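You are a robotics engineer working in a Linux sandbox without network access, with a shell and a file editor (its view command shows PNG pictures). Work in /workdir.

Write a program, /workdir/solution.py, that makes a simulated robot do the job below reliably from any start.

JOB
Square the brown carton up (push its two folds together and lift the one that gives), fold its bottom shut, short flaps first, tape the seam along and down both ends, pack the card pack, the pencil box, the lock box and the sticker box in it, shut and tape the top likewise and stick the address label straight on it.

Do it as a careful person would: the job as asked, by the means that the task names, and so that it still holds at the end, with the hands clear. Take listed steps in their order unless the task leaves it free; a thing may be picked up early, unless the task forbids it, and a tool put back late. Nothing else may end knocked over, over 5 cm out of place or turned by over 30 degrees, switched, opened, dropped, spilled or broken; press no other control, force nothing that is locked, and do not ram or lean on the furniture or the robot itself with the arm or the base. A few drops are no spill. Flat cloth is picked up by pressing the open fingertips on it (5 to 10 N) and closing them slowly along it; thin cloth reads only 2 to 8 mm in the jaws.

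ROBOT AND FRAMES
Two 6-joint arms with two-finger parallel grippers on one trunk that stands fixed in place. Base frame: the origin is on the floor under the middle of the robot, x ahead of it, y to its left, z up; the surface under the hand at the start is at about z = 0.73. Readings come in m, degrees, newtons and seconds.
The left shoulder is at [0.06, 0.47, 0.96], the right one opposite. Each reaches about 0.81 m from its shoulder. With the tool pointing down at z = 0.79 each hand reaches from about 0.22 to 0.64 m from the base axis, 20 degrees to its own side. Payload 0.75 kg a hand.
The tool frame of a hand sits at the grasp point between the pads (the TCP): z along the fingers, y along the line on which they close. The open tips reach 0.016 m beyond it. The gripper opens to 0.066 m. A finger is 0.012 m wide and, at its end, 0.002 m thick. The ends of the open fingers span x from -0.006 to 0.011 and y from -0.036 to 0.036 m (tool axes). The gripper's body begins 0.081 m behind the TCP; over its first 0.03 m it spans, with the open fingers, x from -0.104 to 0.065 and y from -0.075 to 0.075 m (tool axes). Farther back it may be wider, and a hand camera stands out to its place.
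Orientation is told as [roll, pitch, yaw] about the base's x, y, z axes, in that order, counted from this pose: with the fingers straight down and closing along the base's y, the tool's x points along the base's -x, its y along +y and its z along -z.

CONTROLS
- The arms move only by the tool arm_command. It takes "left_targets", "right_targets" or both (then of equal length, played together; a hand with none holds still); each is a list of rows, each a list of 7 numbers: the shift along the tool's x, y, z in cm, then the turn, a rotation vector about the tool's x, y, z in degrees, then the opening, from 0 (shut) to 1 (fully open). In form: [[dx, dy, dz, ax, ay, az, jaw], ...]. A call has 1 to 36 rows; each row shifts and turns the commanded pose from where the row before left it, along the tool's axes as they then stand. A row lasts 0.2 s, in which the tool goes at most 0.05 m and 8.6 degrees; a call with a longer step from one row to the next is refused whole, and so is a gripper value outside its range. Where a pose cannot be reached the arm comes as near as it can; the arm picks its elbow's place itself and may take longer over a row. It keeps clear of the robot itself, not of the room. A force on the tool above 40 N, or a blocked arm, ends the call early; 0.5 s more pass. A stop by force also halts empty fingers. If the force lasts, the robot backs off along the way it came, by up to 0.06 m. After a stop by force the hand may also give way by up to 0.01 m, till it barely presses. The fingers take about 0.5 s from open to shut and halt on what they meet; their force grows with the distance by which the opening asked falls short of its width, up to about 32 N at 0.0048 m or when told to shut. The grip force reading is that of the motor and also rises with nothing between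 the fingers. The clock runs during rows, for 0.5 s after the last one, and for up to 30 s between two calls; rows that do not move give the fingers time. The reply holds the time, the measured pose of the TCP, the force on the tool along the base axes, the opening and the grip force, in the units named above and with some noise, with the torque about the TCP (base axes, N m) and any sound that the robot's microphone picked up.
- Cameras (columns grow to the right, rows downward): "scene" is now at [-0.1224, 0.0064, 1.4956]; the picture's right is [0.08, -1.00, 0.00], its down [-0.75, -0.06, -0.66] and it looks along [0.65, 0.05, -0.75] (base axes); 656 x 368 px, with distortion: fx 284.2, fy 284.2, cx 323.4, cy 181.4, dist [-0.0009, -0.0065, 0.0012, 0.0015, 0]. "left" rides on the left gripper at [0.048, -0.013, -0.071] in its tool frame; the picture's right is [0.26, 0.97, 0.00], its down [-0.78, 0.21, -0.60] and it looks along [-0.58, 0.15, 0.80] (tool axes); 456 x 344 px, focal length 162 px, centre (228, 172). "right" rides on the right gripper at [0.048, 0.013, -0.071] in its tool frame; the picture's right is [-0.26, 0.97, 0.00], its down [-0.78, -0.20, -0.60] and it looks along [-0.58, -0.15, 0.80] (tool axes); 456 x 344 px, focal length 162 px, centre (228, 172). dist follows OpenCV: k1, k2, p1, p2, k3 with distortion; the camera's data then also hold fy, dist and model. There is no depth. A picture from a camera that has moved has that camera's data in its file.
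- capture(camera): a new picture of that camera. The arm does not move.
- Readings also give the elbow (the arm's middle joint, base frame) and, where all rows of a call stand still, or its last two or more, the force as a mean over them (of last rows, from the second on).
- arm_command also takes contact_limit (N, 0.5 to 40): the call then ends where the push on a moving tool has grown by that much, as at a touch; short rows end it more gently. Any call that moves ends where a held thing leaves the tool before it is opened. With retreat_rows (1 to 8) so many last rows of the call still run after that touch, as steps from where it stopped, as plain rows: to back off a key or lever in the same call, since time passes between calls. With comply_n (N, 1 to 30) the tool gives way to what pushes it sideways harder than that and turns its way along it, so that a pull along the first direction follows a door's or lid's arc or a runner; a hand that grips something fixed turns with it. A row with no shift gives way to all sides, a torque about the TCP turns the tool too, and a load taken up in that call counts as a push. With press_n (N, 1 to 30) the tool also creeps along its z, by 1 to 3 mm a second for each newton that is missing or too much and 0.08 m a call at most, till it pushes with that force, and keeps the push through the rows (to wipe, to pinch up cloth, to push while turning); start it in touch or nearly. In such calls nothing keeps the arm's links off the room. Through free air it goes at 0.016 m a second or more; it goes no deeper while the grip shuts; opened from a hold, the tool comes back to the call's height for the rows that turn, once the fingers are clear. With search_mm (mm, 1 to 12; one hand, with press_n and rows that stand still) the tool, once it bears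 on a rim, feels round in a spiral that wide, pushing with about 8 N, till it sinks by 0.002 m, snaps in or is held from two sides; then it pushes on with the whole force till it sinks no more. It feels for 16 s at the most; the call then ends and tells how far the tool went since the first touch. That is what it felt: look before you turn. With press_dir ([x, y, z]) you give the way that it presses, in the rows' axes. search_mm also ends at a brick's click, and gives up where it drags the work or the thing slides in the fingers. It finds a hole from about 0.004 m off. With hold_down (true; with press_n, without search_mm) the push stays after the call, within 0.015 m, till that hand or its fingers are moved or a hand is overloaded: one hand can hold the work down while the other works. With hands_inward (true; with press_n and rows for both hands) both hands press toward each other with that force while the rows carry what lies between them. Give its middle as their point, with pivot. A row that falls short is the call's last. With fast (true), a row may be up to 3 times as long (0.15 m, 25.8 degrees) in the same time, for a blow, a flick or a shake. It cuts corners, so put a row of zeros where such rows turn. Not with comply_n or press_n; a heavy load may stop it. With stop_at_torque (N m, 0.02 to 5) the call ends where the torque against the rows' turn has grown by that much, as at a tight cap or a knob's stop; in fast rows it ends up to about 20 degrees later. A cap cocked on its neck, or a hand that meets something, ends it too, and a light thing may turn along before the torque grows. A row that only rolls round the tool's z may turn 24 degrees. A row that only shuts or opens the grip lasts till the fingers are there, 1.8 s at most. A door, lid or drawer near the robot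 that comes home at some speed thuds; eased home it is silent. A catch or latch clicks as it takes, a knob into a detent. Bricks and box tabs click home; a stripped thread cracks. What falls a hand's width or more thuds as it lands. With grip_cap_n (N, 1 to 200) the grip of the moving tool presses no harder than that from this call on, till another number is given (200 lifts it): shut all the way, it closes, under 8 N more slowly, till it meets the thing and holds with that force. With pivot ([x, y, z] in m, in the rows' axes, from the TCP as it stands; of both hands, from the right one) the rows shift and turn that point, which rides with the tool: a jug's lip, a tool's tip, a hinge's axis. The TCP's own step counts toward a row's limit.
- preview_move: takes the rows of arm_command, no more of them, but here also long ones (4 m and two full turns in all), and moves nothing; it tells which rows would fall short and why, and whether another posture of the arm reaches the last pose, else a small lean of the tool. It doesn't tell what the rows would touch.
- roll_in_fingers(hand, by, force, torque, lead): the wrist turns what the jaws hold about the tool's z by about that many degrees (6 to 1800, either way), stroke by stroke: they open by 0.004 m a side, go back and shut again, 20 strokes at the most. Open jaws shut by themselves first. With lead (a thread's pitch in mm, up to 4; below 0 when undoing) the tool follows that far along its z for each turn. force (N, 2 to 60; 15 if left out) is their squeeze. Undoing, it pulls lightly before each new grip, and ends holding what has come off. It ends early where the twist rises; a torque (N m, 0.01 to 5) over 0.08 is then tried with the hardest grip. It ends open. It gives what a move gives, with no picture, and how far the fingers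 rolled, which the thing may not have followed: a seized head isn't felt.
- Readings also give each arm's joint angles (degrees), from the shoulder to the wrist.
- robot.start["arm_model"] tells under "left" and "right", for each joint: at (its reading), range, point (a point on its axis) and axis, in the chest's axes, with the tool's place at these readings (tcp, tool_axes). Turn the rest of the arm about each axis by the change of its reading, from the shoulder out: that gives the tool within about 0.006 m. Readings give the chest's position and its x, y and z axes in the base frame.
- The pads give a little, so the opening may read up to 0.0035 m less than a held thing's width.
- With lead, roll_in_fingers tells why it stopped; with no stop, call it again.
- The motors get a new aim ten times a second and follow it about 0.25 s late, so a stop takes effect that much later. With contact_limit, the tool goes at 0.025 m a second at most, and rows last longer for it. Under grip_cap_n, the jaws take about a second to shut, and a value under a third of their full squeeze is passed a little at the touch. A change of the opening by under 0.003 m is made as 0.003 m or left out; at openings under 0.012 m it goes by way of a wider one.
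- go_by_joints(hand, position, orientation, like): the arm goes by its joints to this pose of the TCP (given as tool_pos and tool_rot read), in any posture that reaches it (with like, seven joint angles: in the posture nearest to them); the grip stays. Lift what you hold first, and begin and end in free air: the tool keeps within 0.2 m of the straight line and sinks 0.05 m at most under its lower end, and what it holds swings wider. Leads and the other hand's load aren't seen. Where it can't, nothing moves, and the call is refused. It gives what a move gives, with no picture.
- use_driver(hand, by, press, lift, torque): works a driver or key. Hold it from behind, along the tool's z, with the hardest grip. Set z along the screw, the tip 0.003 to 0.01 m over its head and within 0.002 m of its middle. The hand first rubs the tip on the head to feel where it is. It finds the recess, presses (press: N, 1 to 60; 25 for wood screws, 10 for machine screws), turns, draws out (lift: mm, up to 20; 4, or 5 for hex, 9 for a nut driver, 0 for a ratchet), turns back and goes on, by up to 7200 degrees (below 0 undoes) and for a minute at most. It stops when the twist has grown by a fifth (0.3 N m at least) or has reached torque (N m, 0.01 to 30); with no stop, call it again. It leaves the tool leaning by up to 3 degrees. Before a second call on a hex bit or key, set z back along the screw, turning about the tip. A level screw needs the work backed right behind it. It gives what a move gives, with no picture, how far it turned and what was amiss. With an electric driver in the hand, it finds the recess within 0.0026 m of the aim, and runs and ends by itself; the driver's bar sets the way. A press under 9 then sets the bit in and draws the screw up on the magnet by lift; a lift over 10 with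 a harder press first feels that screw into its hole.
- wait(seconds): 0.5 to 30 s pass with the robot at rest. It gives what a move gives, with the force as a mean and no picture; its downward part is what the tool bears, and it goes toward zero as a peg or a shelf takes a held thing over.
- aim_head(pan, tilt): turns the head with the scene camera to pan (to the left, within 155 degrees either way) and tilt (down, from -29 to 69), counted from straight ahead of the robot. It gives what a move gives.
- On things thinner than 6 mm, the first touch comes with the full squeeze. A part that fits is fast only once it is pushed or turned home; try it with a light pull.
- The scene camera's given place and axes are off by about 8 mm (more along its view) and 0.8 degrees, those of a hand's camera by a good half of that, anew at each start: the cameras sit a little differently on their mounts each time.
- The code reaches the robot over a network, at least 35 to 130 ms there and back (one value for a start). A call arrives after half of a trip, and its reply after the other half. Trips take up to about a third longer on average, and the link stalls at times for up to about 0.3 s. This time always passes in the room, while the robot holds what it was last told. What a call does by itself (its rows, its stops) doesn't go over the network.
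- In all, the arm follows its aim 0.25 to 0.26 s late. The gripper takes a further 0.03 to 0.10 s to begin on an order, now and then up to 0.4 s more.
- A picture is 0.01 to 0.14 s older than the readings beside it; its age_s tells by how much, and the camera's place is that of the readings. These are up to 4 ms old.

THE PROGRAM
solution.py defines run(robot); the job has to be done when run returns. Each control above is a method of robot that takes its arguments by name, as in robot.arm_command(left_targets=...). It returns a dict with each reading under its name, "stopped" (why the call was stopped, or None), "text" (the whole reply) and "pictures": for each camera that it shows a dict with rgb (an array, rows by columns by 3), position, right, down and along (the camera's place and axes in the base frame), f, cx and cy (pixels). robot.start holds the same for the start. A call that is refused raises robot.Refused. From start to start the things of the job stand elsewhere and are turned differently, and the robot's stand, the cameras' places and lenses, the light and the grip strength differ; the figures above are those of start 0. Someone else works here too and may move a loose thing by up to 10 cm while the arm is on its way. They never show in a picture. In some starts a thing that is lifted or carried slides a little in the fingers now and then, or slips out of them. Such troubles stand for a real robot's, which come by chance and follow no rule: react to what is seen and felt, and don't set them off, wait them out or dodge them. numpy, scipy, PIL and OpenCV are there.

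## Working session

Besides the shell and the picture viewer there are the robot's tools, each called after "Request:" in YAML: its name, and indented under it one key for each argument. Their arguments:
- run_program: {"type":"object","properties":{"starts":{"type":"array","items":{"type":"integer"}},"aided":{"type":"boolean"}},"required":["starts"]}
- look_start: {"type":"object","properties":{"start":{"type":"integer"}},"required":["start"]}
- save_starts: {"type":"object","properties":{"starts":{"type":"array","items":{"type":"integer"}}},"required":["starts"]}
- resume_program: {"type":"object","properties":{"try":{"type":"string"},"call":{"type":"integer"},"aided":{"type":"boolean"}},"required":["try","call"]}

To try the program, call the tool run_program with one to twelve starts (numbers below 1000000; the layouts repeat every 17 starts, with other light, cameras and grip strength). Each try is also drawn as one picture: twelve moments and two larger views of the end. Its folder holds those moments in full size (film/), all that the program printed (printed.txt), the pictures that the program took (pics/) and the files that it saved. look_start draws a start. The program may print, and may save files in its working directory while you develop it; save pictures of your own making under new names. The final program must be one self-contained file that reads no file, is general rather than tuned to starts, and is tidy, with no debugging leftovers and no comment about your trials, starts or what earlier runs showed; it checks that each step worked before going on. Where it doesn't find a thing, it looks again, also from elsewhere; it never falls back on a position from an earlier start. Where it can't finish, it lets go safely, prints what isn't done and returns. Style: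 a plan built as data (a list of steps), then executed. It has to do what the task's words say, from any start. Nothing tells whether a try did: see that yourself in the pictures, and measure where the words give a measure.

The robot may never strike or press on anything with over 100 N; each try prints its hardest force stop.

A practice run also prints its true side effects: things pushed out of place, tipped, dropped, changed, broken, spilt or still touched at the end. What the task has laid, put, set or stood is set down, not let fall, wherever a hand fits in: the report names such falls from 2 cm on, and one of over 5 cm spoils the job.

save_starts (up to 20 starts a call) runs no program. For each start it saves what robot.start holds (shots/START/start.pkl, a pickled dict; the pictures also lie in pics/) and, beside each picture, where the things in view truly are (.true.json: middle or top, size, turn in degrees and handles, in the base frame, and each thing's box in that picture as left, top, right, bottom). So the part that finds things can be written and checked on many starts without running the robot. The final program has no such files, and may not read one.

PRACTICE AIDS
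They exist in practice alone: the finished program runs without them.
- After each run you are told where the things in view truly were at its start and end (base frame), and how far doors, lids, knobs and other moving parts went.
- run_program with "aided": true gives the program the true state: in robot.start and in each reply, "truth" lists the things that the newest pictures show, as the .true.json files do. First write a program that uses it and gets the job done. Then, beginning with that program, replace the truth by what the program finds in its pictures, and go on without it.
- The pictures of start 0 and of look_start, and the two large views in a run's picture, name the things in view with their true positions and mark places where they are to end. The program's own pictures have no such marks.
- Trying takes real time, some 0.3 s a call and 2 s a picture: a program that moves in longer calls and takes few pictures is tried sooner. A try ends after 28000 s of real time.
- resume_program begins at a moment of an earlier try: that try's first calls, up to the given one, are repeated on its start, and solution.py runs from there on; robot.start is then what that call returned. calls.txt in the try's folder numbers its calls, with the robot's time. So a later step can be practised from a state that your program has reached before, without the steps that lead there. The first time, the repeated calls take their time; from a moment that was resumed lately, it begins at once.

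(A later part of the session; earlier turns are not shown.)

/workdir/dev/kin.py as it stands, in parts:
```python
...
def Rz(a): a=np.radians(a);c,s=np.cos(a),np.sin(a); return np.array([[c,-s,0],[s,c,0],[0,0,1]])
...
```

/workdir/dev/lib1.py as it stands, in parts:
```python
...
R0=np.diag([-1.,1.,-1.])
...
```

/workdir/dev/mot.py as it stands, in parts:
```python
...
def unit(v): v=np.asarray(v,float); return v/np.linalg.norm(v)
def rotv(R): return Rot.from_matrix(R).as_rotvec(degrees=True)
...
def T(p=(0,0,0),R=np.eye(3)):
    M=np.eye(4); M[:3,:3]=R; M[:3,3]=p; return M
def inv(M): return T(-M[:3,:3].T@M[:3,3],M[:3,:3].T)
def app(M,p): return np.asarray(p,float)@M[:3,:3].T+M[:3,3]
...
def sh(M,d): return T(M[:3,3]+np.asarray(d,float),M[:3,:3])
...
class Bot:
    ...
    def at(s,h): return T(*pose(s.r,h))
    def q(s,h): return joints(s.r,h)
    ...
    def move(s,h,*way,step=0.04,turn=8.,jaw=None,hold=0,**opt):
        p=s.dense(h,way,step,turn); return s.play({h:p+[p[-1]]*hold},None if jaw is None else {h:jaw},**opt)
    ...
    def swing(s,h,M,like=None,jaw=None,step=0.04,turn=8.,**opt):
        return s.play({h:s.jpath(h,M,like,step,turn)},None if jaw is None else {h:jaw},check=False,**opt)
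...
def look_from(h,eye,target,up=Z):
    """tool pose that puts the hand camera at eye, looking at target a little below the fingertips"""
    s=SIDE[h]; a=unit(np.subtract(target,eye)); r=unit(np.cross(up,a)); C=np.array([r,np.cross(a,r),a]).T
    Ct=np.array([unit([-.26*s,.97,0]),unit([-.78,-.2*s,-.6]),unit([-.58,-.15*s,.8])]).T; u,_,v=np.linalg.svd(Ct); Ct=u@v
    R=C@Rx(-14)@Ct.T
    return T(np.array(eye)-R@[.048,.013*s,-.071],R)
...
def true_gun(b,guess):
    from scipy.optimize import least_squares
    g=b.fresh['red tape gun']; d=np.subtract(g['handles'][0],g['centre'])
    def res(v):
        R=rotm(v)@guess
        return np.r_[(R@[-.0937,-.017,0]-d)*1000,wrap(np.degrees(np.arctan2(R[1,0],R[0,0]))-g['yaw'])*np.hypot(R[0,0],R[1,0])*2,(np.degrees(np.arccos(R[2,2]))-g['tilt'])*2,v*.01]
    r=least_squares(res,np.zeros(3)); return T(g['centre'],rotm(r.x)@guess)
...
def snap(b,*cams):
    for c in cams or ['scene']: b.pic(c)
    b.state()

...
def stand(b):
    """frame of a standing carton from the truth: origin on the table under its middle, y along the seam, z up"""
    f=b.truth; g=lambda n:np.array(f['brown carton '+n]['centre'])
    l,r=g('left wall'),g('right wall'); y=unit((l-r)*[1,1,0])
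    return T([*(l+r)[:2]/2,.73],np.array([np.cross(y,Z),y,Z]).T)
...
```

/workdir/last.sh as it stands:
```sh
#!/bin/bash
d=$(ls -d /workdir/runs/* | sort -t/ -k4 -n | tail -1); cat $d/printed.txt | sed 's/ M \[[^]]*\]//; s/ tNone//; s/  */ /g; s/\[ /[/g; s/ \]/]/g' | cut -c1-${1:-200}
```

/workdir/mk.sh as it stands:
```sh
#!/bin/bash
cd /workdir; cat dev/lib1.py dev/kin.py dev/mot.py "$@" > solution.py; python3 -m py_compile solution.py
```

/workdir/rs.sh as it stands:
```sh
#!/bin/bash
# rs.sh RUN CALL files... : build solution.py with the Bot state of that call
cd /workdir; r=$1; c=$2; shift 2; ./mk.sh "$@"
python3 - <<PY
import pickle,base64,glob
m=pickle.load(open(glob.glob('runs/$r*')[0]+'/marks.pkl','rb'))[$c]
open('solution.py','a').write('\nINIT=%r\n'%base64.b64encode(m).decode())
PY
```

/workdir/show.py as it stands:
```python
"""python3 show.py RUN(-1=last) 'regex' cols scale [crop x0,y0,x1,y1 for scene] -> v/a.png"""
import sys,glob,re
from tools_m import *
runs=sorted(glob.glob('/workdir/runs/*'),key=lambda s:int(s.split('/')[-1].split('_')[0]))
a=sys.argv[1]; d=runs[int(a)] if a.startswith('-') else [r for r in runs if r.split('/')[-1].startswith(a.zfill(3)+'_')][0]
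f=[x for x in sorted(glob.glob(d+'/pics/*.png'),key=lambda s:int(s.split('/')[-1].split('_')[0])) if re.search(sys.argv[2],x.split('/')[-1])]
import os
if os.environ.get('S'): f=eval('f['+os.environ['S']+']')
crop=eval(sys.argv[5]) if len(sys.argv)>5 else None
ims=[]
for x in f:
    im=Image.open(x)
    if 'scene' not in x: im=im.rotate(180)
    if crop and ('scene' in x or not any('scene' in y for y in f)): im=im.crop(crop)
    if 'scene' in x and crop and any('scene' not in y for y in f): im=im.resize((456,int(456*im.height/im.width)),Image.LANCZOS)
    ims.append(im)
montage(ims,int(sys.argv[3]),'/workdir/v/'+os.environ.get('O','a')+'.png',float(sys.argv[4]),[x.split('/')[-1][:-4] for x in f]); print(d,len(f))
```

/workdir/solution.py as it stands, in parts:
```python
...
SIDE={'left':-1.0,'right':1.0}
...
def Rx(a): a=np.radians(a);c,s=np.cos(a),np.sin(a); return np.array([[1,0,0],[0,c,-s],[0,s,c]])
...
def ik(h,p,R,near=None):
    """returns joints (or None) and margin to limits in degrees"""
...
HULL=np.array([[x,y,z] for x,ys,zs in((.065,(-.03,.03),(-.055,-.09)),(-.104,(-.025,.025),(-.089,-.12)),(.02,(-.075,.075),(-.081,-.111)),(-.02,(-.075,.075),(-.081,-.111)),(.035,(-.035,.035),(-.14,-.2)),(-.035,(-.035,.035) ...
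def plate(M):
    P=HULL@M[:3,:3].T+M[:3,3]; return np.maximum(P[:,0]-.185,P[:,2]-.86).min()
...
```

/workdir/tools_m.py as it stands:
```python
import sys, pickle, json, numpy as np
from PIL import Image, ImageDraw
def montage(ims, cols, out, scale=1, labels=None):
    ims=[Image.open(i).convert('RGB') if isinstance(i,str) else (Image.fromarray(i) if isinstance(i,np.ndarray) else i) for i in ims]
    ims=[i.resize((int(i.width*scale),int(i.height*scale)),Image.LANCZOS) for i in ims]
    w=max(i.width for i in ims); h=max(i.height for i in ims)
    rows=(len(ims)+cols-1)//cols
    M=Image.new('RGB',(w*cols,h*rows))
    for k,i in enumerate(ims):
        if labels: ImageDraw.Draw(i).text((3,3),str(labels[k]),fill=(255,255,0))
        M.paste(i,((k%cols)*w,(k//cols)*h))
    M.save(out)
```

```bash
cd /workdir; ./last.sh 150; S=1: python3 show.py -1 'scene|left|right' 6 0.66 '[190,30,470,250]'
```

```text
#179 288s l at 177,33,1009 err 2,3,1 F 1,5,1 gap 45.9 q 99,11,115,-85,66,-59
#180 290s l at 194,-49,950 err -1,1,2 F -1,5,1 gap 45.9 q 95,29,98,-88,62,-57
#181 292s in l at 255,-81,950 err -3,1,1 F -1,6,0 gap 45.9 q 87,34,90,-91,56,-61
 TRUE BBF=36 LBF=87 LW=91 RBF=84 carton[0.343, -0.124, 0.851] y-27.0 t90 inside[0.377, -0.056, 0.891] y-27.0 t
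#184 293s pinch l at 255,-82,950 err -3,-0,2 F 0,6,1 gap 2.2 q 87,34,90,-91,56,-61
 TRUE BBF=36 LBF=87 LW=91 RBF=84 carton[0.345, -0.12, 0.852] y-26.0 t90 inside[0.378, -0.051, 0.891] y-26.0 t
#186 296s roll l at 265,-61,940 err -7,-8,2 F -2,-6,1 gap 2.6 q 82,29,106,-117,48,-1
 TRUE BBF=31 FBF=38 LBF=86 LW=90 RBF=86 carton[0.346, -0.119, 0.852] y-25.0 t90 inside[0.379, -0.049, 0.891] y-25.0 t
#188 298s roll l at 276,-44,920 err -5,-8,11 F -2,-2,4 gap 2.6 q 78,34,113,-142,61,60
 TRUE BBF=31 BTF=2 FBF=76 LBF=89 LW=91 RBF=89 carton[0.355, -0.117, 0.86] y-23.0 t93 inside[0.386, -0.044, 0.895] y-23.0 t
#191 300s back l at 276,-53,937 err 4,0,-0 F 0,0,0 gap 2.2 q 81,29,107,-118,49,1
#192 302s l at 275,-53,936 err 2,-0,-2 F -0,1,-2 gap 26.3 q 81,29,106,-117,48,1
#193 303s l at 222,-30,934 err 3,-4,-4 F 0,-6,-3 gap 26.3 q 89,25,114,-113,54,1
#194 305s l at 220,71,1016 err 1,-3,-2 F 0,-5,-2 gap 26.3 q 89,-1,133,-108,52,-6
 TRUE BBF=31 FBF=37 LBF=85 LW=90 RBF=86 carton[0.358, -0.111, 0.851] y-23.0 t90 inside[0.388, -0.041, 0.891] y-23.0 t
S [0.388 -0.041 0.73] [0. 0. 66.555]
#196 313s l at 392,50,1013 err -2,1,1 F -7,4,-1 gap 46.2 q 36,27,74,51,74,88
#196 313s r at 329,-106,1010 err 2,0,-3 F 4,3,1 gap 46.2 q 47,-5,120,42,22,128
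 TRUE BBF=31 FBF=37 LBF=85 LW=90 RBF=86 carton[0.358, -0.111, 0.851] y-23.0 t90 inside[0.388, -0.041, 0.891] y-23.0 t
#199 315s in l at 385,20,965 err 3,-0,8 F 0,-1,2 gap 46.2 q 39,31,77,54,66,85
#199 315s in r at 340,-80,961 err 0,-3,2 F -3,-5,2 gap 46.2 q 50,5,116,38,19,131
 TRUE BBF=31 FBF=41 LBF=86 LW=90 RBF=86 carton[0.358, -0.111, 0.851] y-23.0 t90 inside[0.388, -0.041, 0.891] y-23.0 t
#201 316s fold l at 375,4,947 err 7,-0,11 F 2,0,5 gap 46.2 q 40,34,78,60,64,80
#201 316s fold r at 345,-63,944 err 1,-2,5 F -4,-6,3 gap 46.2 q 51,10,109,24,24,146
 TRUE BBF=50 BTF=2 FBF=63 LBF=88 LW=90 RBF=88 carton[0.358, -0.111, 0.851] y-23.0 t90
#203 318s fold l at 371,-2,930 err 5,-3,14 F 3,-2,6 gap 46.2 q 40,36,80,66,64,74
#203 318s fold r at 348,-58,932 err 4,4,12 F 0,-0,6 gap 46.2 q 51,12,109,27,21,143
 TRUE BBF=64 FBF=77 LBF=89 LW=90 RBF=89 carton[0.359, -0.109, 0.851] y-23.0 t90 inside[0.389, -0.039, 0.891] y-23.0 t
#205 320s fold l at 372,-1,910 err 4,-6,15 F 1,-1,6 gap 46.2 q 39,39,82,70,64,68
#205 320s fold r at 347,-61,920 err 6,6,19 F 2,0,11 gap 46.2 q 51,13,111,30,19,140
 TRUE BBF=81 FBF=90 FTF=3 LBF=90 LW=90 RBF=90 carton[0.357, -0.114, 0.851] y-23.0 t90 inside[0.387, -0.043, 0.891] y-23.0 t
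 TRUE BBF=81 FBF=90 FTF=3 LBF=90 LW=90 RBF=90 carton[0.357, -0.114, 0.851] y-23.0 t90 inside[0.387, -0.043, 0.891] y-23.0 t
#209 324s over l at 360,-28,902 err 8,-3,20 F -2,3,10 gap 46.6 q 43,41,79,70,61,72
 TRUE BBF=89 FBF=90 FTF=3 LBF=90 LW=90 RBF=90 carton[0.357, -0.114, 0.851] y-23.0 t90 inside[0.387, -0.043, 0.891] y-23.0 t
#212 326s r at 337,-88,960 err -4,-0,-11 F 0,-0,-4 gap 46.2 q 49,6,110,22,31,146
 TRUE BBF=89 BTF=-2 FBF=90 FTF=4 LBF=90 LW=90 RBF=90 carton[0.356, -0.115, 0.851] y-23.0 t90 inside[0.386, -0.045, 0.891] y-23.0 t
#215 328s more l at 359,-30,901 err 10,-8,32 F 1,-1,15 gap 46.6 q 43,41,79,71,61,71
 TRUE BBF=89 BTF=-2 FBF=90 FTF=4 LBF=90 LW=90 RBF=90 carton[0.356, -0.115, 0.851] y-23.0 t90 inside[0.386, -0.045, 0.891] y-23.0 t
#218 329s r at 341,-234,1020 err 0,3,-1 F 4,3,1 gap 46.2 q 28,-16,122,33,47,124
 TRUE BBF=89 BTF=-2 FBF=90 FTF=4 LBF=90 LW=90 RBF=90 carton[0.356, -0.115, 0.851] y-23.0 t90 inside[0.386, -0.045, 0.891] y-23.0 t
#221 333s over r at 356,-496,860 err 2,6,3 F 0,-0,2 gap 65.9 q -11,-7,144,21,25,141
#222 336s down r at 356,-496,758 err 3,7,1 F -0,-1,2 gap 65.9 q -10,16,146,106,8,54
#223 337s grip r at 356,-497,757 err 2,5,-0 F -1,-0,-0 gap 22.2 q -10,17,146,107,8,55
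#224 341s lift r at 376,-500,943 err -7,3,-14 F 0,-1,-8 gap 21.8 q -10,-13,129,11,48,154
 TRUE BBF=89 BTF=-2 FBF=90 LBF=90 LW=90 RBF=90 carton[0.356, -0.115, 0.851] y-23.0 t90 gun[0.413, -0.472, 0.929] y11.0 t18 inside[0.386, -0.045, 0.891
H [-0.043 -0.02 0.001] [-0.167 -36.209 -0.038]
 TRUE BBF=89 BTF=-2 FBF=90 LBF=90 LW=90 RBF=90 carton[0.356, -0.115, 0.851] y-23.0 t90 gun[0.414, -0.472, 0.927] y11.0 t21 inside[0.386, -0.045, 0.891
real 90 
/workdir/runs/043_start12 24
```

View /workdir/v/a.png

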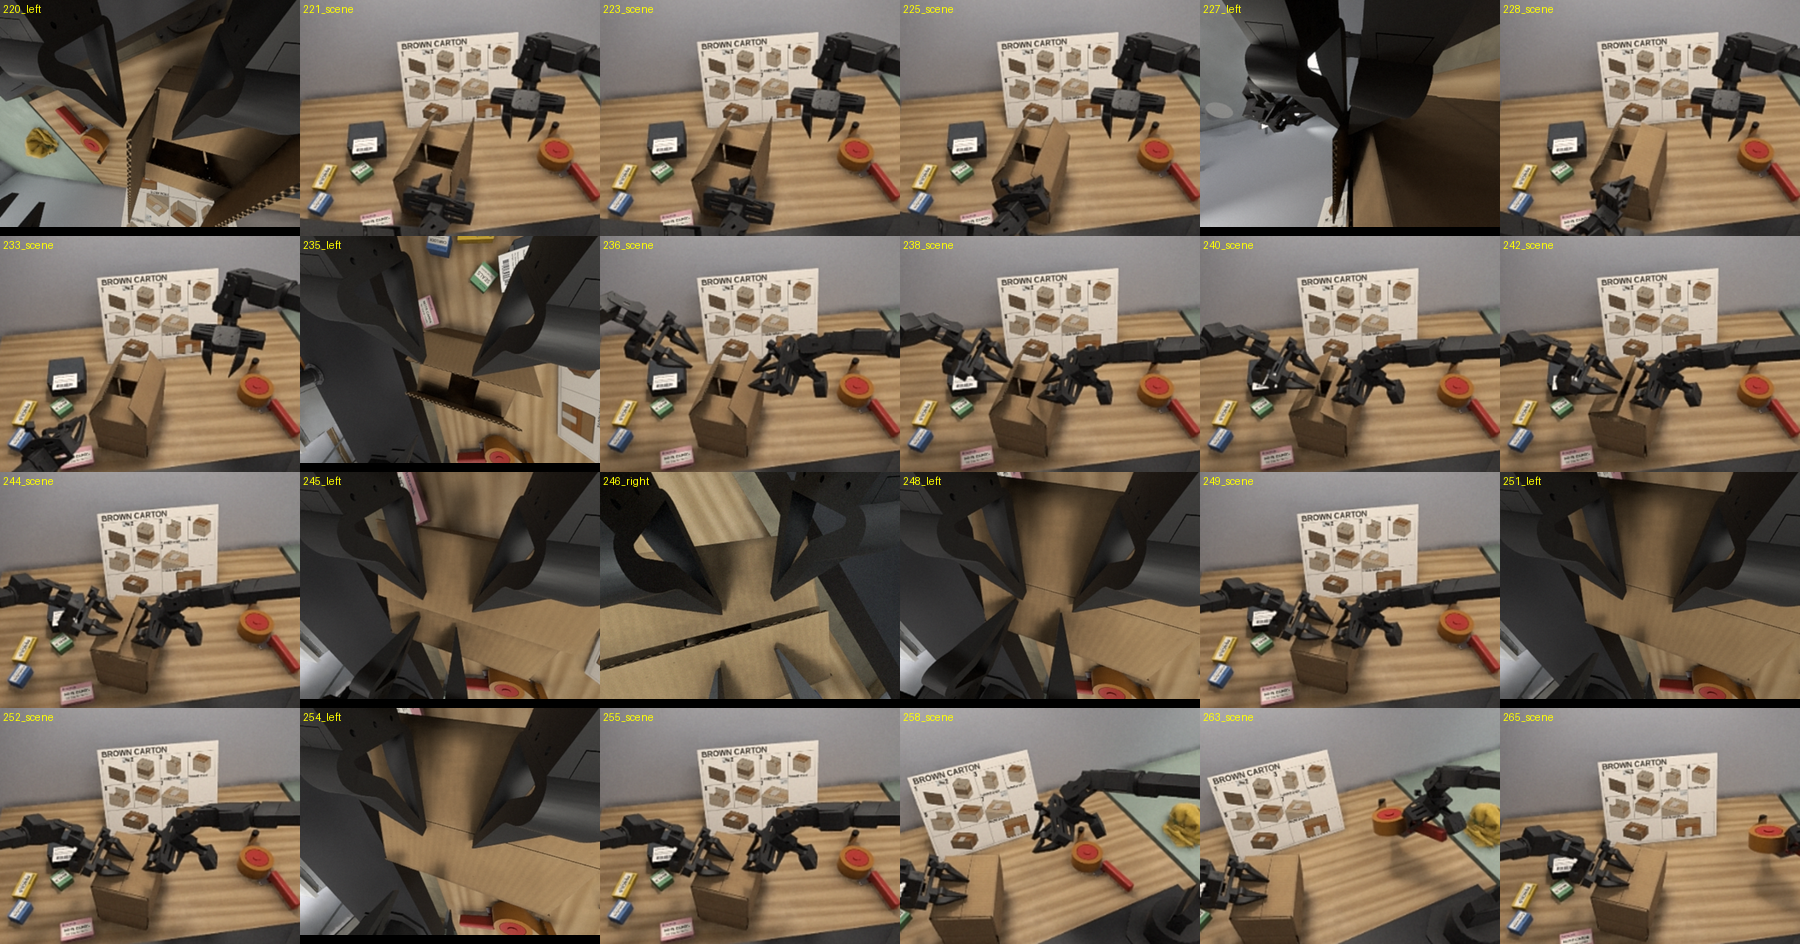

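```bash
cd /workdir; tail -2 runs/043*/calls.txt
cat > dev/g.py <<'E'
RC=np.array([.141,-.05,0])
def gunpose(S,s,z,t,x=0):
    R=Rz(90)@np.array([-X,Z,Y]).T@Rz(-t)
    return S@T(np.array([x,-s,z])-R@RC,R)
def gstate(b,S,*cams):
    snap(b,*cams)
    if 'red tape gun' not in b.fresh: print('   no gun'); return
    G=true_gun(b,(b.at('right')@inv(b.mem['H']))[:3,:3]); H=inv(G)@b.at('right'); K=inv(S)@G
    print('   roller',(app(K,RC)*1000).round(0),'gx',K[:3,0],'gz',K[:3,2],'H',(H[:3,3]*1000).round(0),rotv(H[:3,:3]@Rz(180)@R0).round(0),[n for n in b.fresh if 'carton' not in n and 'tape' in n and 'gun' not in n]); return H
E
cat > dev/e28.py <<'E'
def body(b):
    S=stand(b) if 0 else T([.386,-.045,.73],Rz(67)); top=.170
    g=lambda s,z,t,x=0:gunpose(S,s,z,t,x)@b.mem['H']
    b.swing('right',g(.12,.24,70,-.16),tag='turn'); b.move('right',g(.15,.22,82),step=.02); b.mem['H']=gstate(b,S)
    b.move('right',g(.145,top-.04,82),step=.012); b.mem['H']=gstate(b,S)
    b.move('right',g(.125,top-.04,82),step=.005); gstate(b,S)
    b.move('right',g(.11,top-.04,82),step=.004); gstate(b,S)
    b.move('right',g(.11,top-.01,82),step=.004); gstate(b,S)
    b.move('right',g(.108,top+.006,80),g(.095,top+.008,70),step=.004); gstate(b,S)
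    b.move('right',g(.06,top+.004,60),step=.005); gstate(b,S,'left','scene')
    b.move('right',g(.03,top+.004,55),step=.005); gstate(b,S,'left','scene')
    print(list(b.fresh))
E
./rs.sh 043 227 dev/g.py dev/e28.py
```

```text
226 342.9 s aim_head
227 343.0 s capture
```

Request:
resume_program:
  try: "043_start12"
  call: 227
  aided: true

```text
start 12: the program ran to its end; ended at 371 s after 19 calls; force stops 0; side effects: parcel front bottom is still touched; parcel gun is still touched; picture: runs/044_start12/film.png
truly, at the start (base frame, m): card pack middle [0.282, 0.125, 0.742], turned -87.0 degrees; brown carton inside top [0.347, -0.075, 0.808], turned -90.0 degrees; pencil box middle [0.469, 0.301, 0.739], turned 163.0 degrees; lock box middle [0.365, 0.3, 0.746], turned 152.0 degrees; sticker box middle [0.468, 0.176, 0.744], turned 128.0 degrees; address label middle [0.53, 0.16, 0.806], turned -90.0 degrees; brown carton left bottom flap middle [0.307, -0.045, 0.738], turned to 0.0 degrees (shut 90.0, open 0.0); brown carton front bottom flap middle [0.303, -0.075, 0.732], turned to 0.0 degrees (shut 90.0, open 0.0); brown carton left wall middle [0.387, -0.045, 0.738], turned to 2.0 degrees (shut 90.0, open 0.0); brown carton back bottom flap middle [0.303, -0.225, 0.741], turned to 0.0 degrees (shut 90.0, open 0.0); brown carton back wall middle [0.387, -0.225, 0.741], turned to 178.0 degrees (shut 90.0, open 0.0); brown carton left top flap middle [0.467, -0.045, 0.738], turned to 0.0 degrees (shut 90.0, open 0.0); brown carton front top flap middle [0.471, -0.075, 0.732], turned to 0.0 degrees (shut 90.0, open 0.0); label feeder middle [0.583, 0.16, 0.767], turned -90.0 degrees; brown carton back top flap middle [0.471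, -0.225, 0.741], turned to 0.0 degrees (shut 90.0, open 0.0)
truly, at the end (base frame, m): brown carton middle [0.357, -0.113, 0.851], turned -23.0 degrees; card pack middle [0.281, 0.13, 0.742], turned -85.0 degrees; brown carton inside top [0.387, -0.042, 0.891], turned -23.0 degrees; pencil box middle [0.469, 0.301, 0.739], turned 163.0 degrees; lock box middle [0.365, 0.3, 0.746], turned 152.0 degrees; sticker box middle [0.471, 0.181, 0.744], turned 128.0 degrees; address label middle [0.53, 0.16, 0.806], turned -90.0 degrees; brown carton back bottom flap middle [0.402, -0.006, 0.897], turned to 89.9 degrees (shut 90.0, open 0.0); brown carton left bottom flap middle [0.324, -0.015, 0.893], turned to 90.0 degrees (shut 90.0, open 0.0); brown carton front bottom flap middle [0.372, -0.078, 0.897], turned to 90.3 degrees (shut 90.0, open 0.0); red tape gun middle [0.388, -0.046, 1.052], turned -22.0 degrees; brown carton back wall middle [0.417, 0.029, 0.851], turned to 89.9 degrees (shut 90.0, open 0.0); brown carton left wall middle [0.289, 0.0, 0.851], turned to 90.1 degrees (shut 90.0, open 0.0); brown carton left top flap middle [0.288, 0.0, 0.772], turned to -1.2 degrees (shut 90.0, open 0.0); brown carton front top flap middle [0.358, -0.111, 0.768], turned to 2.2 degrees (shut 90.0, open 0.0); label feeder middle [0.583, 0.16, 0.767], turned -90.0 degrees
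truly, parts that move: brown carton left bottom flap turns from 90 (shut) to 0 (open) degrees: 0 at the start, 0 to 90 on the way, 90 at the end; brown carton front bottom flap turns from 90 (shut) to 0 (open) degrees: 0 at the start, 0 to 90.3 on the way, 90.3 at the end; brown carton left wall turns from 90 (shut) to 0 (open) degrees: 2 at the start, 2 to 91.3 on the way, 90.1 at the end; brown carton back bottom flap turns from 90 (shut) to 0 (open) degrees: 0 at the start, 0 to 89.9 on the way, 89.9 at the end; brown carton back wall turns from 90 (shut) to 0 (open) degrees: 178 at the start, 88.7 to 178 on the way, 89.9 at the end; brown carton left top flap turns from 90 (shut) to 0 (open) degrees: 0 at the start, -1.3 to 0 on the way, -1.2 at the end; brown carton front top flap turns from 90 (shut) to 0 (open) degrees: 0 at the start, -0.3 to 3.3 on the way, 2.2 at the end; brown carton back top flap turns from 90 (shut) to 0 (open) degrees: 0 at the start, -2.2 to 1.6 on the way, 0 at the end
-1,-7 F 4,5,-1 gap 21.8 q 65,3,102,-51,26,17
   TRUE  BBF=90 FBF=90 LBF=90 LW=90 RBF=90 carton[0.357, -0.113, 0.851] y-23.0 t90 gun[0.388, -0.046, 1.052] y-22.0 t91 inside[0.387, -0.042, 0.891] y-23.0 t
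   roller [  2. -56. 182.] gx [ 0.011 -0.649 -0.76 ] gz [-1.     0.003 -0.017] H [-53. -21.  -1.] [ -2. -39.  -4.] []
['brown carton', 'card pack', 'brown carton inside', 'pencil box', 'lock box', 'sticker box', 'address label', 'brown carton back bottom flap', 'brown carton left bottom flap', 'brown carton front bottom flap', 'red tape gun', 'brown carton right bottom flap', 'brown carton back wall', 'brown carton left wall', 'brown carton right wall', 'brown carton left top flap']
real 60
```

```bash
cd /workdir; ./last.sh 190; S=1: python3 show.py -1 'scene|left|right' 4 1 '[190,0,470,250]'
```

```text
#228 350s turn r at 399,-229,1135 err -2,-2,-19 F 1,1,-7 gap 21.8 q 24,-17,110,36,43,-69
#229 352s r at 525,-110,1126 err -2,-4,-10 F -8,-5,-8 gap 21.8 q 29,18,69,34,50,-53
 TRUE BBF=89 BTF=-2 FBF=90 LBF=90 LW=90 RBF=90 carton[0.356, -0.115, 0.851] y-23.0 t90 gun[0.545, -0.118, 1.074] y-23.0 t90 inside[0.386, -0.045, 0.891] y-23.0 t
 roller [-5. -143. 198.] gx [0. -0.124 -0.992] gz [-1. -0.001 0.] H [-55. -15. 1.] [-0. -37. 0.] []
#231 355s r at 527,-108,1058 err 1,-3,-1 F 1,-1,0 gap 21.8 q 30,19,80,40,40,-63
 TRUE BBF=89 BTF=-2 FBF=90 LBF=90 LW=90 RBF=90 carton[0.356, -0.115, 0.851] y-23.0 t90 gun[0.545, -0.115, 1.005] y-22.0 t90 inside[0.386, -0.045, 0.891] y-23.0 t
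 roller [-2. -141. 129.] gx [0.001 -0.121 -0.993] gz [-1. -0.001 -0.001] H [-55. -13. 1.] [0. -38. 0.] []
#233 356s r at 512,-99,1039 err 3,-1,-20 F 8,5,-4 gap 21.8 q 32,18,84,40,38,-62
 TRUE BBF=89 BTF=-2 FBF=90 LBF=90 LW=90 RBF=90 carton[0.356, -0.115, 0.851] y-23.0 t90 gun[0.53, -0.107, 0.987] y-34.0 t89 inside[0.386, -0.045, 0.891] y-23.0 t
 roller [-4. -123. 111.] gx [-0.018 -0.115 -0.993] gz [-1. -0.011 0.02] H [-54. -13. 1.] [1. -38. 0.] []
#235 358s r at 505,-100,1041 err 9,-8,-18 F 11,4,-4 gap 21.8 q 33,16,86,38,35,-61
 TRUE BBF=89 BTF=-2 FBF=90 LBF=90 LW=90 RBF=90 carton[0.356, -0.115, 0.851] y-23.0 t90 gun[0.523, -0.109, 0.989] y-34.0 t88 inside[0.386, -0.045, 0.891] y-23.0 t
 roller [-11. -121. 113.] gx [-0.03 -0.137 -0.99] gz [-0.999 -0.015 0.033] H [-54. -13. 0.] [2. -37. -0.] []
#237 360s r at 503,-101,1062 err 7,-9,-27 F 2,-0,-9 gap 21.8 q 33,16,83,34,40,-56
 TRUE BBF=89 BTF=-2 FBF=90 LBF=90 LW=90 RBF=90 carton[0.356, -0.115, 0.851] y-23.0 t90 gun[0.522, -0.112, 1.01] y-39.0 t88 inside[0.386, -0.045, 0.891] y-23.0 t
 roller [-14. -122. 133.] gx [-0.037 -0.144 -0.989] gz [-0.999 0.004 0.037] H [-55. -14. -0.] [0. -38. -1.] []
#239 364s r at 458,-82,1088 err 14,-11,-17 F 10,3,-3 gap 21.8 q 42,8,90,13,30,-42
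 TRUE BBF=89 BTF=-2 FBF=90 LBF=90 LW=90 RBF=90 carton[0.356, -0.115, 0.851] y-23.0 t90 gun[0.488, -0.096, 1.043] y-27.0 t88 inside[0.386, -0.045, 0.891] y-23.0 t
 roller [-12. -121. 164.] gx [-0.028 -0.378 -0.925] gz [-0.999 -0.012 0.035] H [-54. -14. -0.] [1. -38. -2.] []
 ! heard: rip, rip, rip
#241 368s r at 383,-44,1089 err 2,-0,-3 F 4,4,1 gap 22.2 q 56,3,99,-27,23,-7
 TRUE BBF=90 FBF=90 LBF=90 LW=90 RBF=90 carton[0.357, -0.113, 0.851] y-23.0 t90 gun[0.424, -0.062, 1.055] y-21.0 t91 inside[0.387, -0.042, 0.891] y-23.0 t
 roller [2. -84. 181.] gx [0.021 -0.586 -0.81] gz [-1. -0.012 -0.017] H [-54. -17. -2.] [-1. -39. -5.] []
#244 371s r at 342,-26,1079 err 4,-1,-7 F 4,5,-1 gap 21.8 q 65,3,102,-51,26,17
 TRUE BBF=90 FBF=90 LBF=90 LW=90 RBF=90 carton[0.357, -0.113, 0.851] y-23.0 t90 gun[0.388, -0.046, 1.052] y-22.0 t91 inside[0.387, -0.042, 0.891] y-23.0 t
 roller [2. -56. 182.] gx [0.011 -0.649 -0.76] gz [-1. 0.003 -0.017] H [-53. -21. -1.] [-2. -39. -4.] []
['brown carton', 'card pack', 'brown carton inside', 'pencil box', 'lock box', 'sticker box', 'address label', 'brown carton back bottom flap', 'brown carton left bottom flap', 'brown carton
real 60 
/workdir/runs/044_start12 10
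```

View /workdir/v/a.png

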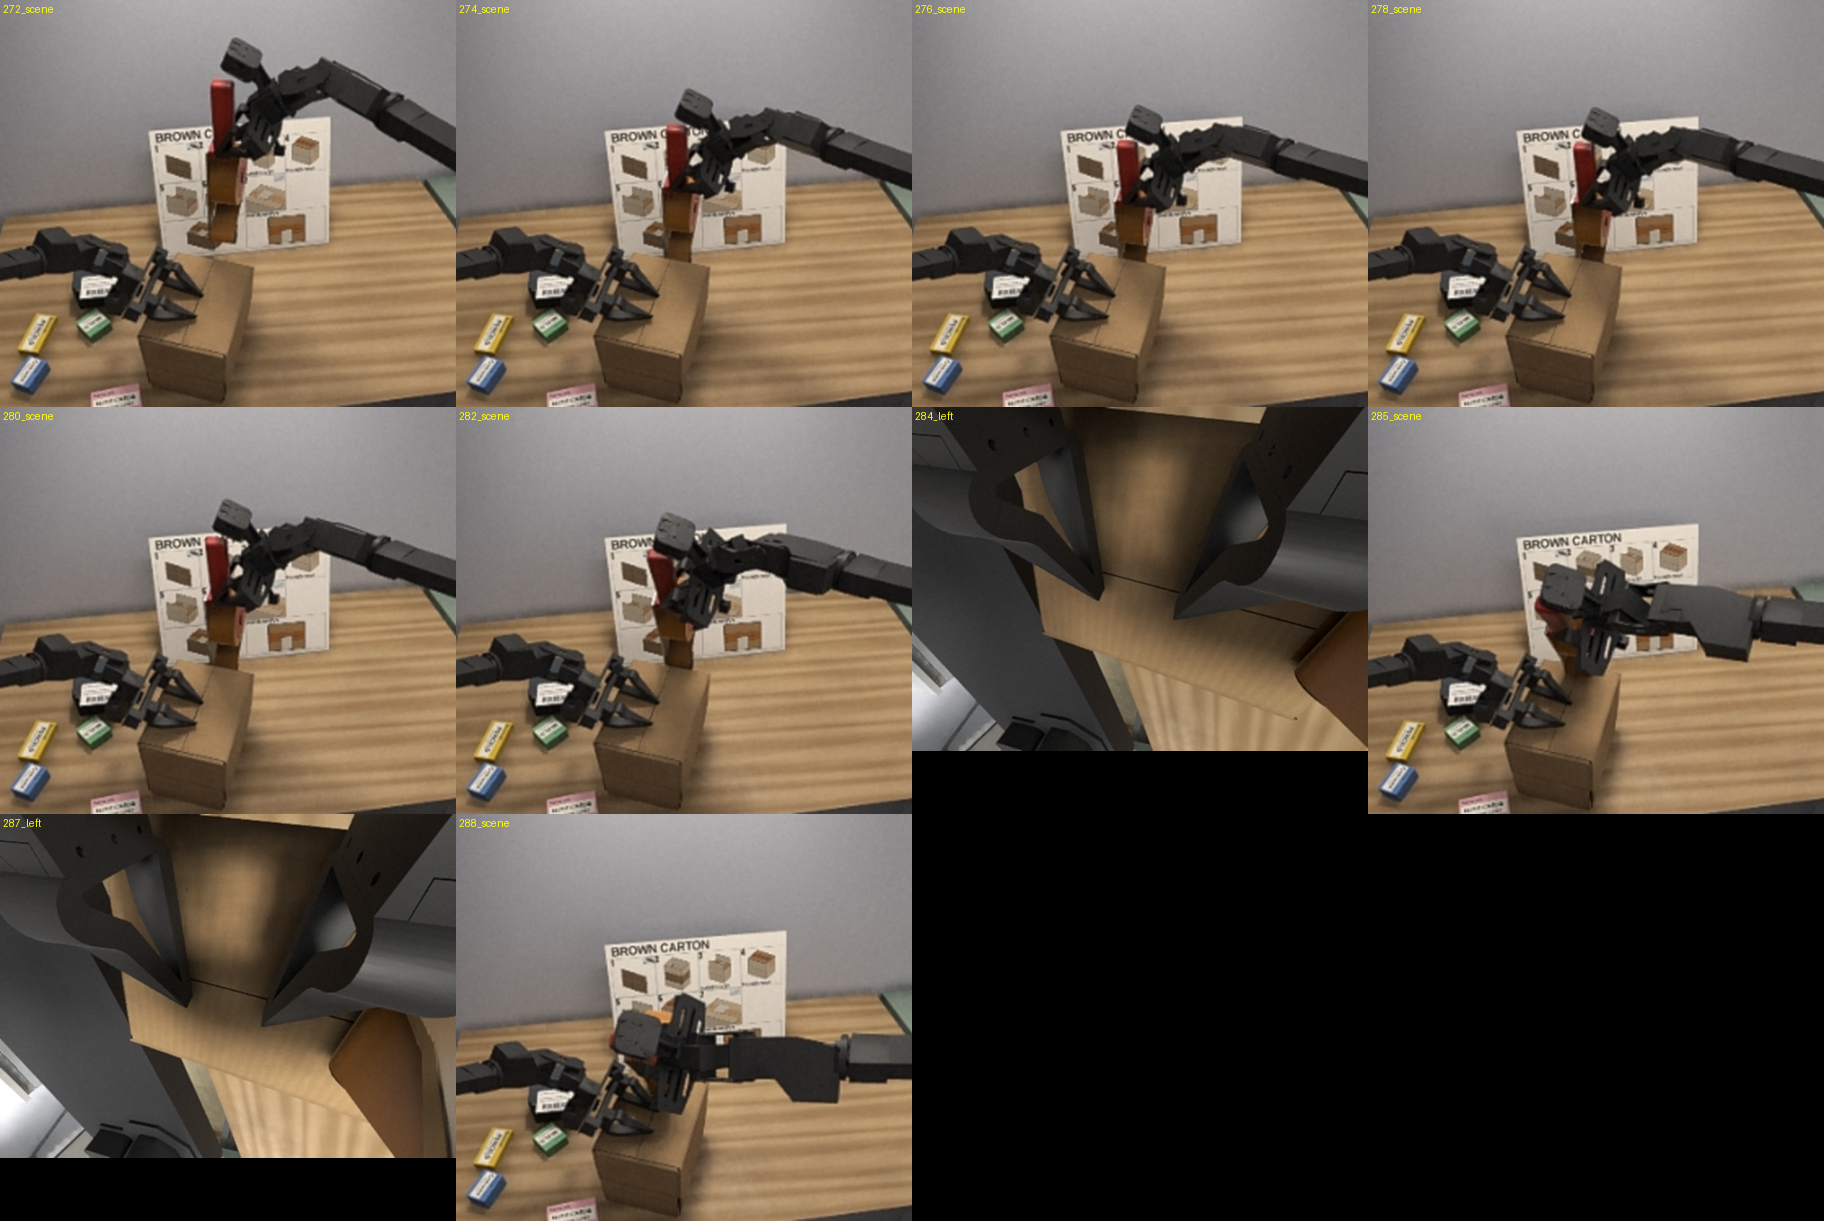

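```bash
cd /workdir; cat > dev/e29.py <<'E'
def body(b):
    S=T([.387,-.043,.73],Rz(67)); top=.170
    g=lambda s,z,t,x=0:gunpose(S,s,z,t,x)@b.mem['H']
    b.move('left',sh(b.cmd['left'],[0,.01,.04]),sh(b.cmd['left'],[.04,.12,.07]),step=.01); gstate(b,S)
    b.swing('left',look_from('left',app(S,[.16,-.17,.25]),app(S,[0,-.09,.15]))); gstate(b,S,'left')
    b.move('right',g(0,top,55),step=.005); gstate(b,S,'left')
    b.move('right',g(-.03,top,55),step=.005); gstate(b,S,'left')
    b.move('right',g(-.03,top+.05,55),step=.005); gstate(b,S,'left','scene')
    print(list(b.fresh))
E
./rs.sh 044 246 dev/g.py dev/e29.py
```

```text
(no output)
```

Request:
resume_program:
  try: "044_start12"
  call: 246
  aided: true

```text
start 12: the program ran to its end; ended at 376 s after 2 calls; force stops 0; side effects: parcel gun is still touched; picture: runs/045_start12/film.png
truly, at the start (base frame, m): card pack middle [0.282, 0.125, 0.742], turned -87.0 degrees; brown carton inside top [0.347, -0.075, 0.808], turned -90.0 degrees; pencil box middle [0.469, 0.301, 0.739], turned 163.0 degrees; lock box middle [0.365, 0.3, 0.746], turned 152.0 degrees; sticker box middle [0.468, 0.176, 0.744], turned 128.0 degrees; address label middle [0.53, 0.16, 0.806], turned -90.0 degrees; brown carton left bottom flap middle [0.307, -0.045, 0.738], turned to 0.0 degrees (shut 90.0, open 0.0); brown carton front bottom flap middle [0.303, -0.075, 0.732], turned to 0.0 degrees (shut 90.0, open 0.0); brown carton left wall middle [0.387, -0.045, 0.738], turned to 2.0 degrees (shut 90.0, open 0.0); brown carton back bottom flap middle [0.303, -0.225, 0.741], turned to 0.0 degrees (shut 90.0, open 0.0); brown carton back wall middle [0.387, -0.225, 0.741], turned to 178.0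 degrees (shut 90.0, open 0.0); brown carton left top flap middle [0.467, -0.045, 0.738], turned to 0.0 degrees (shut 90.0, open 0.0); brown carton front top flap middle [0.471, -0.075, 0.732], turned to 0.0 degrees (shut 90.0, open 0.0); label feeder middle [0.583, 0.16, 0.767], turned -90.0 degrees; brown carton back top flap middle [0.471, -0.225, 0.741], turned to 0.0 degrees (shut 90.0, open 0.0)
truly, at the end (base frame, m): brown carton middle [0.357, -0.112, 0.851], turned -23.0 degrees; card pack middle [0.281, 0.13, 0.742], turned -85.0 degrees; brown carton inside top [0.387, -0.041, 0.891], turned -23.0 degrees; pencil box middle [0.469, 0.301, 0.739], turned 163.0 degrees; lock box middle [0.365, 0.3, 0.746], turned 152.0 degrees; sticker box middle [0.471, 0.181, 0.744], turned 128.0 degrees; address label middle [0.53, 0.16, 0.806], turned -90.0 degrees; red tape gun middle [0.388, -0.046, 1.052], turned -22.0 degrees; brown carton back bottom flap middle [0.402, -0.006, 0.897], turned to 89.6 degrees (shut 90.0, open 0.0); brown carton back wall middle [0.417, 0.03, 0.851], turned to 89.9 degrees (shut 90.0, open 0.0); brown carton left bottom flap middle [0.324, -0.014, 0.893], turned to 89.8 degrees (shut 90.0, open 0.0); brown carton left wall middle [0.289, 0.001, 0.851], turned to 90.1 degrees (shut 90.0, open 0.0); brown carton front bottom flap middle [0.372, -0.077, 0.897], turned to 90.1 degrees (shut 90.0, open 0.0); brown carton left top flap middle [0.288, 0.001, 0.772], turned to -1.2 degrees (shut 90.0, open 0.0); label feeder middle [0.583, 0.16, 0.767], turned -90.0 degrees; brown carton front top flap middle [0.358, -0.111, 0.768], turned to 1.7 degrees (shut 90.0, open 0.0)
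truly, parts that move: brown carton left bottom flap turns from 90 (shut) to 0 (open) degrees: 0 at the start, 0 to 90 on the way, 89.8 at the end; brown carton front bottom flap turns from 90 (shut) to 0 (open) degrees: 0 at the start, 0 to 90.3 on the way, 90.1 at the end; brown carton left wall turns from 90 (shut) to 0 (open) degrees: 2 at the start, 2 to 90.1 on the way, 90.1 at the end; brown carton back bottom flap turns from 90 (shut) to 0 (open) degrees: 0 at the start, 0 to 89.9 on the way, 89.6 at the end; brown carton back wall turns from 90 (shut) to 0 (open) degrees: 178 at the start, 89.9 to 178 on the way, 89.9 at the end; brown carton left top flap turns from 90 (shut) to 0 (open) degrees: 0 at the start, -1.2 to 0 on the way, -1.2 at the end; brown carton front top flap turns from 90 (shut) to 0 (open) degrees: 0 at the start, 0 to 4.2 on the way, 1.7 at the end; brown carton back top flap turns from 90 (shut) to 0 (open) degrees: 0 at the start, 0 to 0 on the way, 0 at the end
, line 181, in run
    try: body(b)
         ~~~~^^^
  File "solution.py", line 240, in body
    b.swing('left',look_from('left',app(S,[.16,-.17,.25]),app(S,[0,-.09,.15]))); gstate(b,S,'left')
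    ~~~~~~~^^^^^^^^^^^^^^^^^^^^^^^^^^^^^^^^^^^^^^^^^^^^^^^^^^^^^^^^^^^^^^^^^^^^
  File "solution.py", line 161, in swing
    return s.play({h:s.jpath(h,M,like,step,turn)},None if jaw is None else {h:jaw},check=False,**opt)
                     ~~~~~~~^^^^^^^^^^^^^^^^^^^^
  File "solution.py", line 153, in jpath
    if m<0: raise Unreachable(f'{h} {M[:3,3]} {q1} {m:.1f}')
            ^^^^^^^^^^^^^^^^^^^^^^^^^^^^^^^^^^^^^^^^^^^^^^^^
<run_path>.Unreachable: left [ 0.543 -0.016  0.955] None -63.0
real 10
```

```bash
cd /workdir; ./last.sh 190; S=1: python3 show.py -1 'scene|left|right' 3 1.3 '[190,0,470,250]'
```

```text
#247 376s l at 390,94,935 err 1,-5,-5 F 7,-4,-2 gap 46.2 q 29,30,89,63,73,70
 TRUE BBF=90 FBF=90 LBF=90 LW=90 carton[0.357, -0.112, 0.851] y-23.0 t90 gun[0.388, -0.046, 1.052] y-22.0 t91 inside[0.387, -0.041, 0.891] y-23.0 t
 roller [-0. -56. 182.] gx [0.011 -0.649 -0.76] gz [-1. 0.003 -0.017] H [-54. -21. -0.] [-2. -39. -4.] []
Traceback (most recent call last):
 File "solution.py", line 181, in run
 try: body(b)
 ~~~~^^^
 File "solution.py", line 240, in body
 b.swing('left',look_from('left',app(S,[.16,-.17,.25]),app(S,[0,-.09,.15]))); gstate(b,S,'left')
 ~~~~~~~^^^^^^^^^^^^^^^^^^^^^^^^^^^^^^^^^^^^^^^^^^^^^^^^^^^^^^^^^^^^^^^^^^^^
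 File "solution.py", line 161, in swing
 return s.play({h:s.jpath(h,M,like,step,turn)},None if jaw is None else {h:jaw},check=False,**opt)
 ~~~~~~~^^^^^^^^^^^^^^^^^^^^
 File "solution.py", line 153, in jpath
 if m<0: raise Unreachable(f'{h} {M[:3,3]} {q1} {m:.1f}')
 ^^^^^^^^^^^^^^^^^^^^^^^^^^^^^^^^^^^^^^^^^^^^^^^^
<run_path>.Unreachable: left [0.543 -0.016 0.955] None -63.0
real 10 
/workdir/runs/045_start12 1
```

View /workdir/v/a.png

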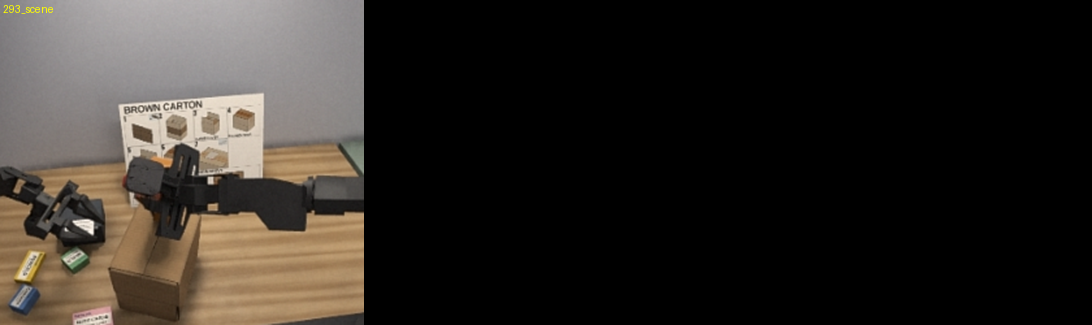

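```bash
cd /workdir; cat >> dev/mot.py <<'E'
def look(b,h,eye,target,low=.76,**k):
    s=SIDE[h]; a=unit(np.subtract(target,eye)); r=unit(np.cross(Z,a)); C=np.array([r,np.cross(a,r),a]).T
    Ct=np.array([unit([-.26*s,.97,0]),unit([-.78,-.2*s,-.6]),unit([-.58,-.15*s,.8])]).T; u,_,v=np.linalg.svd(Ct); Ct=u@v; best=[]
    for roll in range(0,360,15):
        for up in(-14,-25):
            R=C@Rz(roll)@Rx(up)@Ct.T; M=T(np.array(eye)-R@[.048,.013*s,-.071],R); q,m=ik(h,M[:3,3],R)
            if m>5 and plate(M)>0 and app(M,HULL)[:,2].min()>low: best.append((np.abs(q-b.q(h)).max()-min(m,30),roll,up,M))
    b.swing(h,min(best)[3],jaw=1,**k)
E
sed -i "s/b.swing('left',look_from('left',app(S,\[.16,-.17,.25\]),app(S,\[0,-.09,.15\])))/look(b,'left',app(S,[.19,-.15,.25]),app(S,[0,-.07,.15]))/" dev/e29.py; ./rs.sh 045 248 dev/g.py dev/e29.py; sed -i "/b.move('left',sh(b.cmd\['left'\],\[0,.01,.04\])/d" solution.py
```

```text
(no output)
```

Request:
resume_program:
  try: "045_start12"
  call: 248
  aided: true

```text
start 12: the program ran to its end; ended at 376 s after 0 calls; force stops 0; side effects: parcel gun is still touched; picture: runs/046_start12/film.png
truly, at the start (base frame, m): card pack middle [0.282, 0.125, 0.742], turned -87.0 degrees; brown carton inside top [0.347, -0.075, 0.808], turned -90.0 degrees; pencil box middle [0.469, 0.301, 0.739], turned 163.0 degrees; lock box middle [0.365, 0.3, 0.746], turned 152.0 degrees; sticker box middle [0.468, 0.176, 0.744], turned 128.0 degrees; address label middle [0.53, 0.16, 0.806], turned -90.0 degrees; brown carton left bottom flap middle [0.307, -0.045, 0.738], turned to 0.0 degrees (shut 90.0, open 0.0); brown carton front bottom flap middle [0.303, -0.075, 0.732], turned to 0.0 degrees (shut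 90.0, open 0.0); brown carton left wall middle [0.387, -0.045, 0.738], turned to 2.0 degrees (shut 90.0, open 0.0); brown carton back bottom flap middle [0.303, -0.225, 0.741], turned to 0.0 degrees (shut 90.0, open 0.0); brown carton back wall middle [0.387, -0.225, 0.741], turned to 178.0 degrees (shut 90.0, open 0.0); brown carton left top flap middle [0.467, -0.045, 0.738], turned to 0.0 degrees (shut 90.0, open 0.0); brown carton front top flap middle [0.471, -0.075, 0.732], turned to 0.0 degrees (shut 90.0, open 0.0); label feeder middle [0.583, 0.16, 0.767], turned -90.0 degrees; brown carton back top flap middle [0.471, -0.225, 0.741], turned to 0.0 degrees (shut 90.0, open 0.0)
truly, at the end (base frame, m): brown carton middle [0.357, -0.112, 0.851], turned -23.0 degrees; card pack middle [0.281, 0.13, 0.742], turned -85.0 degrees; brown carton inside top [0.387, -0.041, 0.891], turned -23.0 degrees; pencil box middle [0.469, 0.301, 0.739], turned 163.0 degrees; lock box middle [0.365, 0.3, 0.746], turned 152.0 degrees; sticker box middle [0.471, 0.181, 0.744], turned 128.0 degrees; address label middle [0.53, 0.16, 0.806], turned -90.0 degrees; red tape gun middle [0.388, -0.046, 1.052], turned -22.0 degrees; brown carton back bottom flap middle [0.402, -0.006, 0.897], turned to 89.6 degrees (shut 90.0, open 0.0); brown carton back wall middle [0.417, 0.03, 0.851], turned to 89.9 degrees (shut 90.0, open 0.0); brown carton left bottom flap middle [0.324, -0.014, 0.893], turned to 89.8 degrees (shut 90.0, open 0.0); brown carton left wall middle [0.289, 0.001, 0.851], turned to 90.1 degrees (shut 90.0, open 0.0); brown carton front bottom flap middle [0.372, -0.077, 0.897], turned to 90.1 degrees (shut 90.0, open 0.0); brown carton left top flap middle [0.288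, 0.001, 0.772], turned to -1.2 degrees (shut 90.0, open 0.0); label feeder middle [0.583, 0.16, 0.767], turned -90.0 degrees; brown carton front top flap middle [0.358, -0.111, 0.768], turned to 1.7 degrees (shut 90.0, open 0.0)
truly, parts that move: brown carton left bottom flap turns from 90 (shut) to 0 (open) degrees: 0 at the start, 0 to 90 on the way, 89.8 at the end; brown carton front bottom flap turns from 90 (shut) to 0 (open) degrees: 0 at the start, 0 to 90.3 on the way, 90.1 at the end; brown carton left wall turns from 90 (shut) to 0 (open) degrees: 2 at the start, 2 to 90.1 on the way, 90.1 at the end; brown carton back bottom flap turns from 90 (shut) to 0 (open) degrees: 0 at the start, 0 to 89.9 on the way, 89.6 at the end; brown carton back wall turns from 90 (shut) to 0 (open) degrees: 178 at the start, 89.9 to 178 on the way, 89.9 at the end; brown carton left top flap turns from 90 (shut) to 0 (open) degrees: 0 at the start, -1.2 to 0 on the way, -1.2 at the end; brown carton front top flap turns from 90 (shut) to 0 (open) degrees: 0 at the start, 0 to 2.2 on the way, 1.7 at the end; brown carton back top flap turns from 90 (shut) to 0 (open) degrees: 0 at the start, 0 to 0 on the way, 0 at the end
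Traceback (most recent call last):
  File "solution.py", line 181, in run
    try: body(b)
         ~~~~^^^
  File "solution.py", line 247, in body
    look(b,'left',app(S,[.19,-.15,.25]),app(S,[0,-.07,.15])); gstate(b,S,'left')
    ~~~~^^^^^^^^^^^^^^^^^^^^^^^^^^^^^^^^^^^^^^^^^^^^^^^^^^^^
  File "solution.py", line 234, in look
    b.swing(h,min(best)[3],jaw=1,**k)
              ~~~^^^^^^
ValueError: min() iterable argument is empty
real 0
```

```bash
cd /workdir; ./last.sh 190; S=1: python3 show.py -1 'scene|left|right' 3 1.3 '[190,0,470,250]'
```

```text
Traceback (most recent call last):
 File "solution.py", line 181, in run
 try: body(b)
 ~~~~^^^
 File "solution.py", line 247, in body
 look(b,'left',app(S,[.19,-.15,.25]),app(S,[0,-.07,.15])); gstate(b,S,'left')
 ~~~~^^^^^^^^^^^^^^^^^^^^^^^^^^^^^^^^^^^^^^^^^^^^^^^^^^^^
 File "solution.py", line 234, in look
 b.swing(h,min(best)[3],jaw=1,**k)
 ~~~^^^^^^
ValueError: min() iterable argument is empty
real 0 Traceback (most recent call last):
  File "/workdir/show.py", line 17, in <module>
    montage(ims,int(sys.argv[3]),'/workdir/v/'+os.environ.get('O','a')+'.png',float(sys.argv[4]),[x.split('/')[-1][:-4] for x in f]); print(d,len(f))
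    ~~~~~~~^^^^^^^^^^^^^^^^^^^^^^^^^^^^^^^^^^^^^^^^^^^^^^^^^^^^^^^^^^^^^^^^^^^^^^^^^^^^^^^^^^^^^^^^^^^^^^^^^^^^^^^^^^^^^^^^^^^^^^^^^
  File "/workdir/tools_m.py", line 6, in montage
    w=max(i.width for i in ims); h=max(i.height for i in ims)
ValueError: max() iterable argument is empty
```

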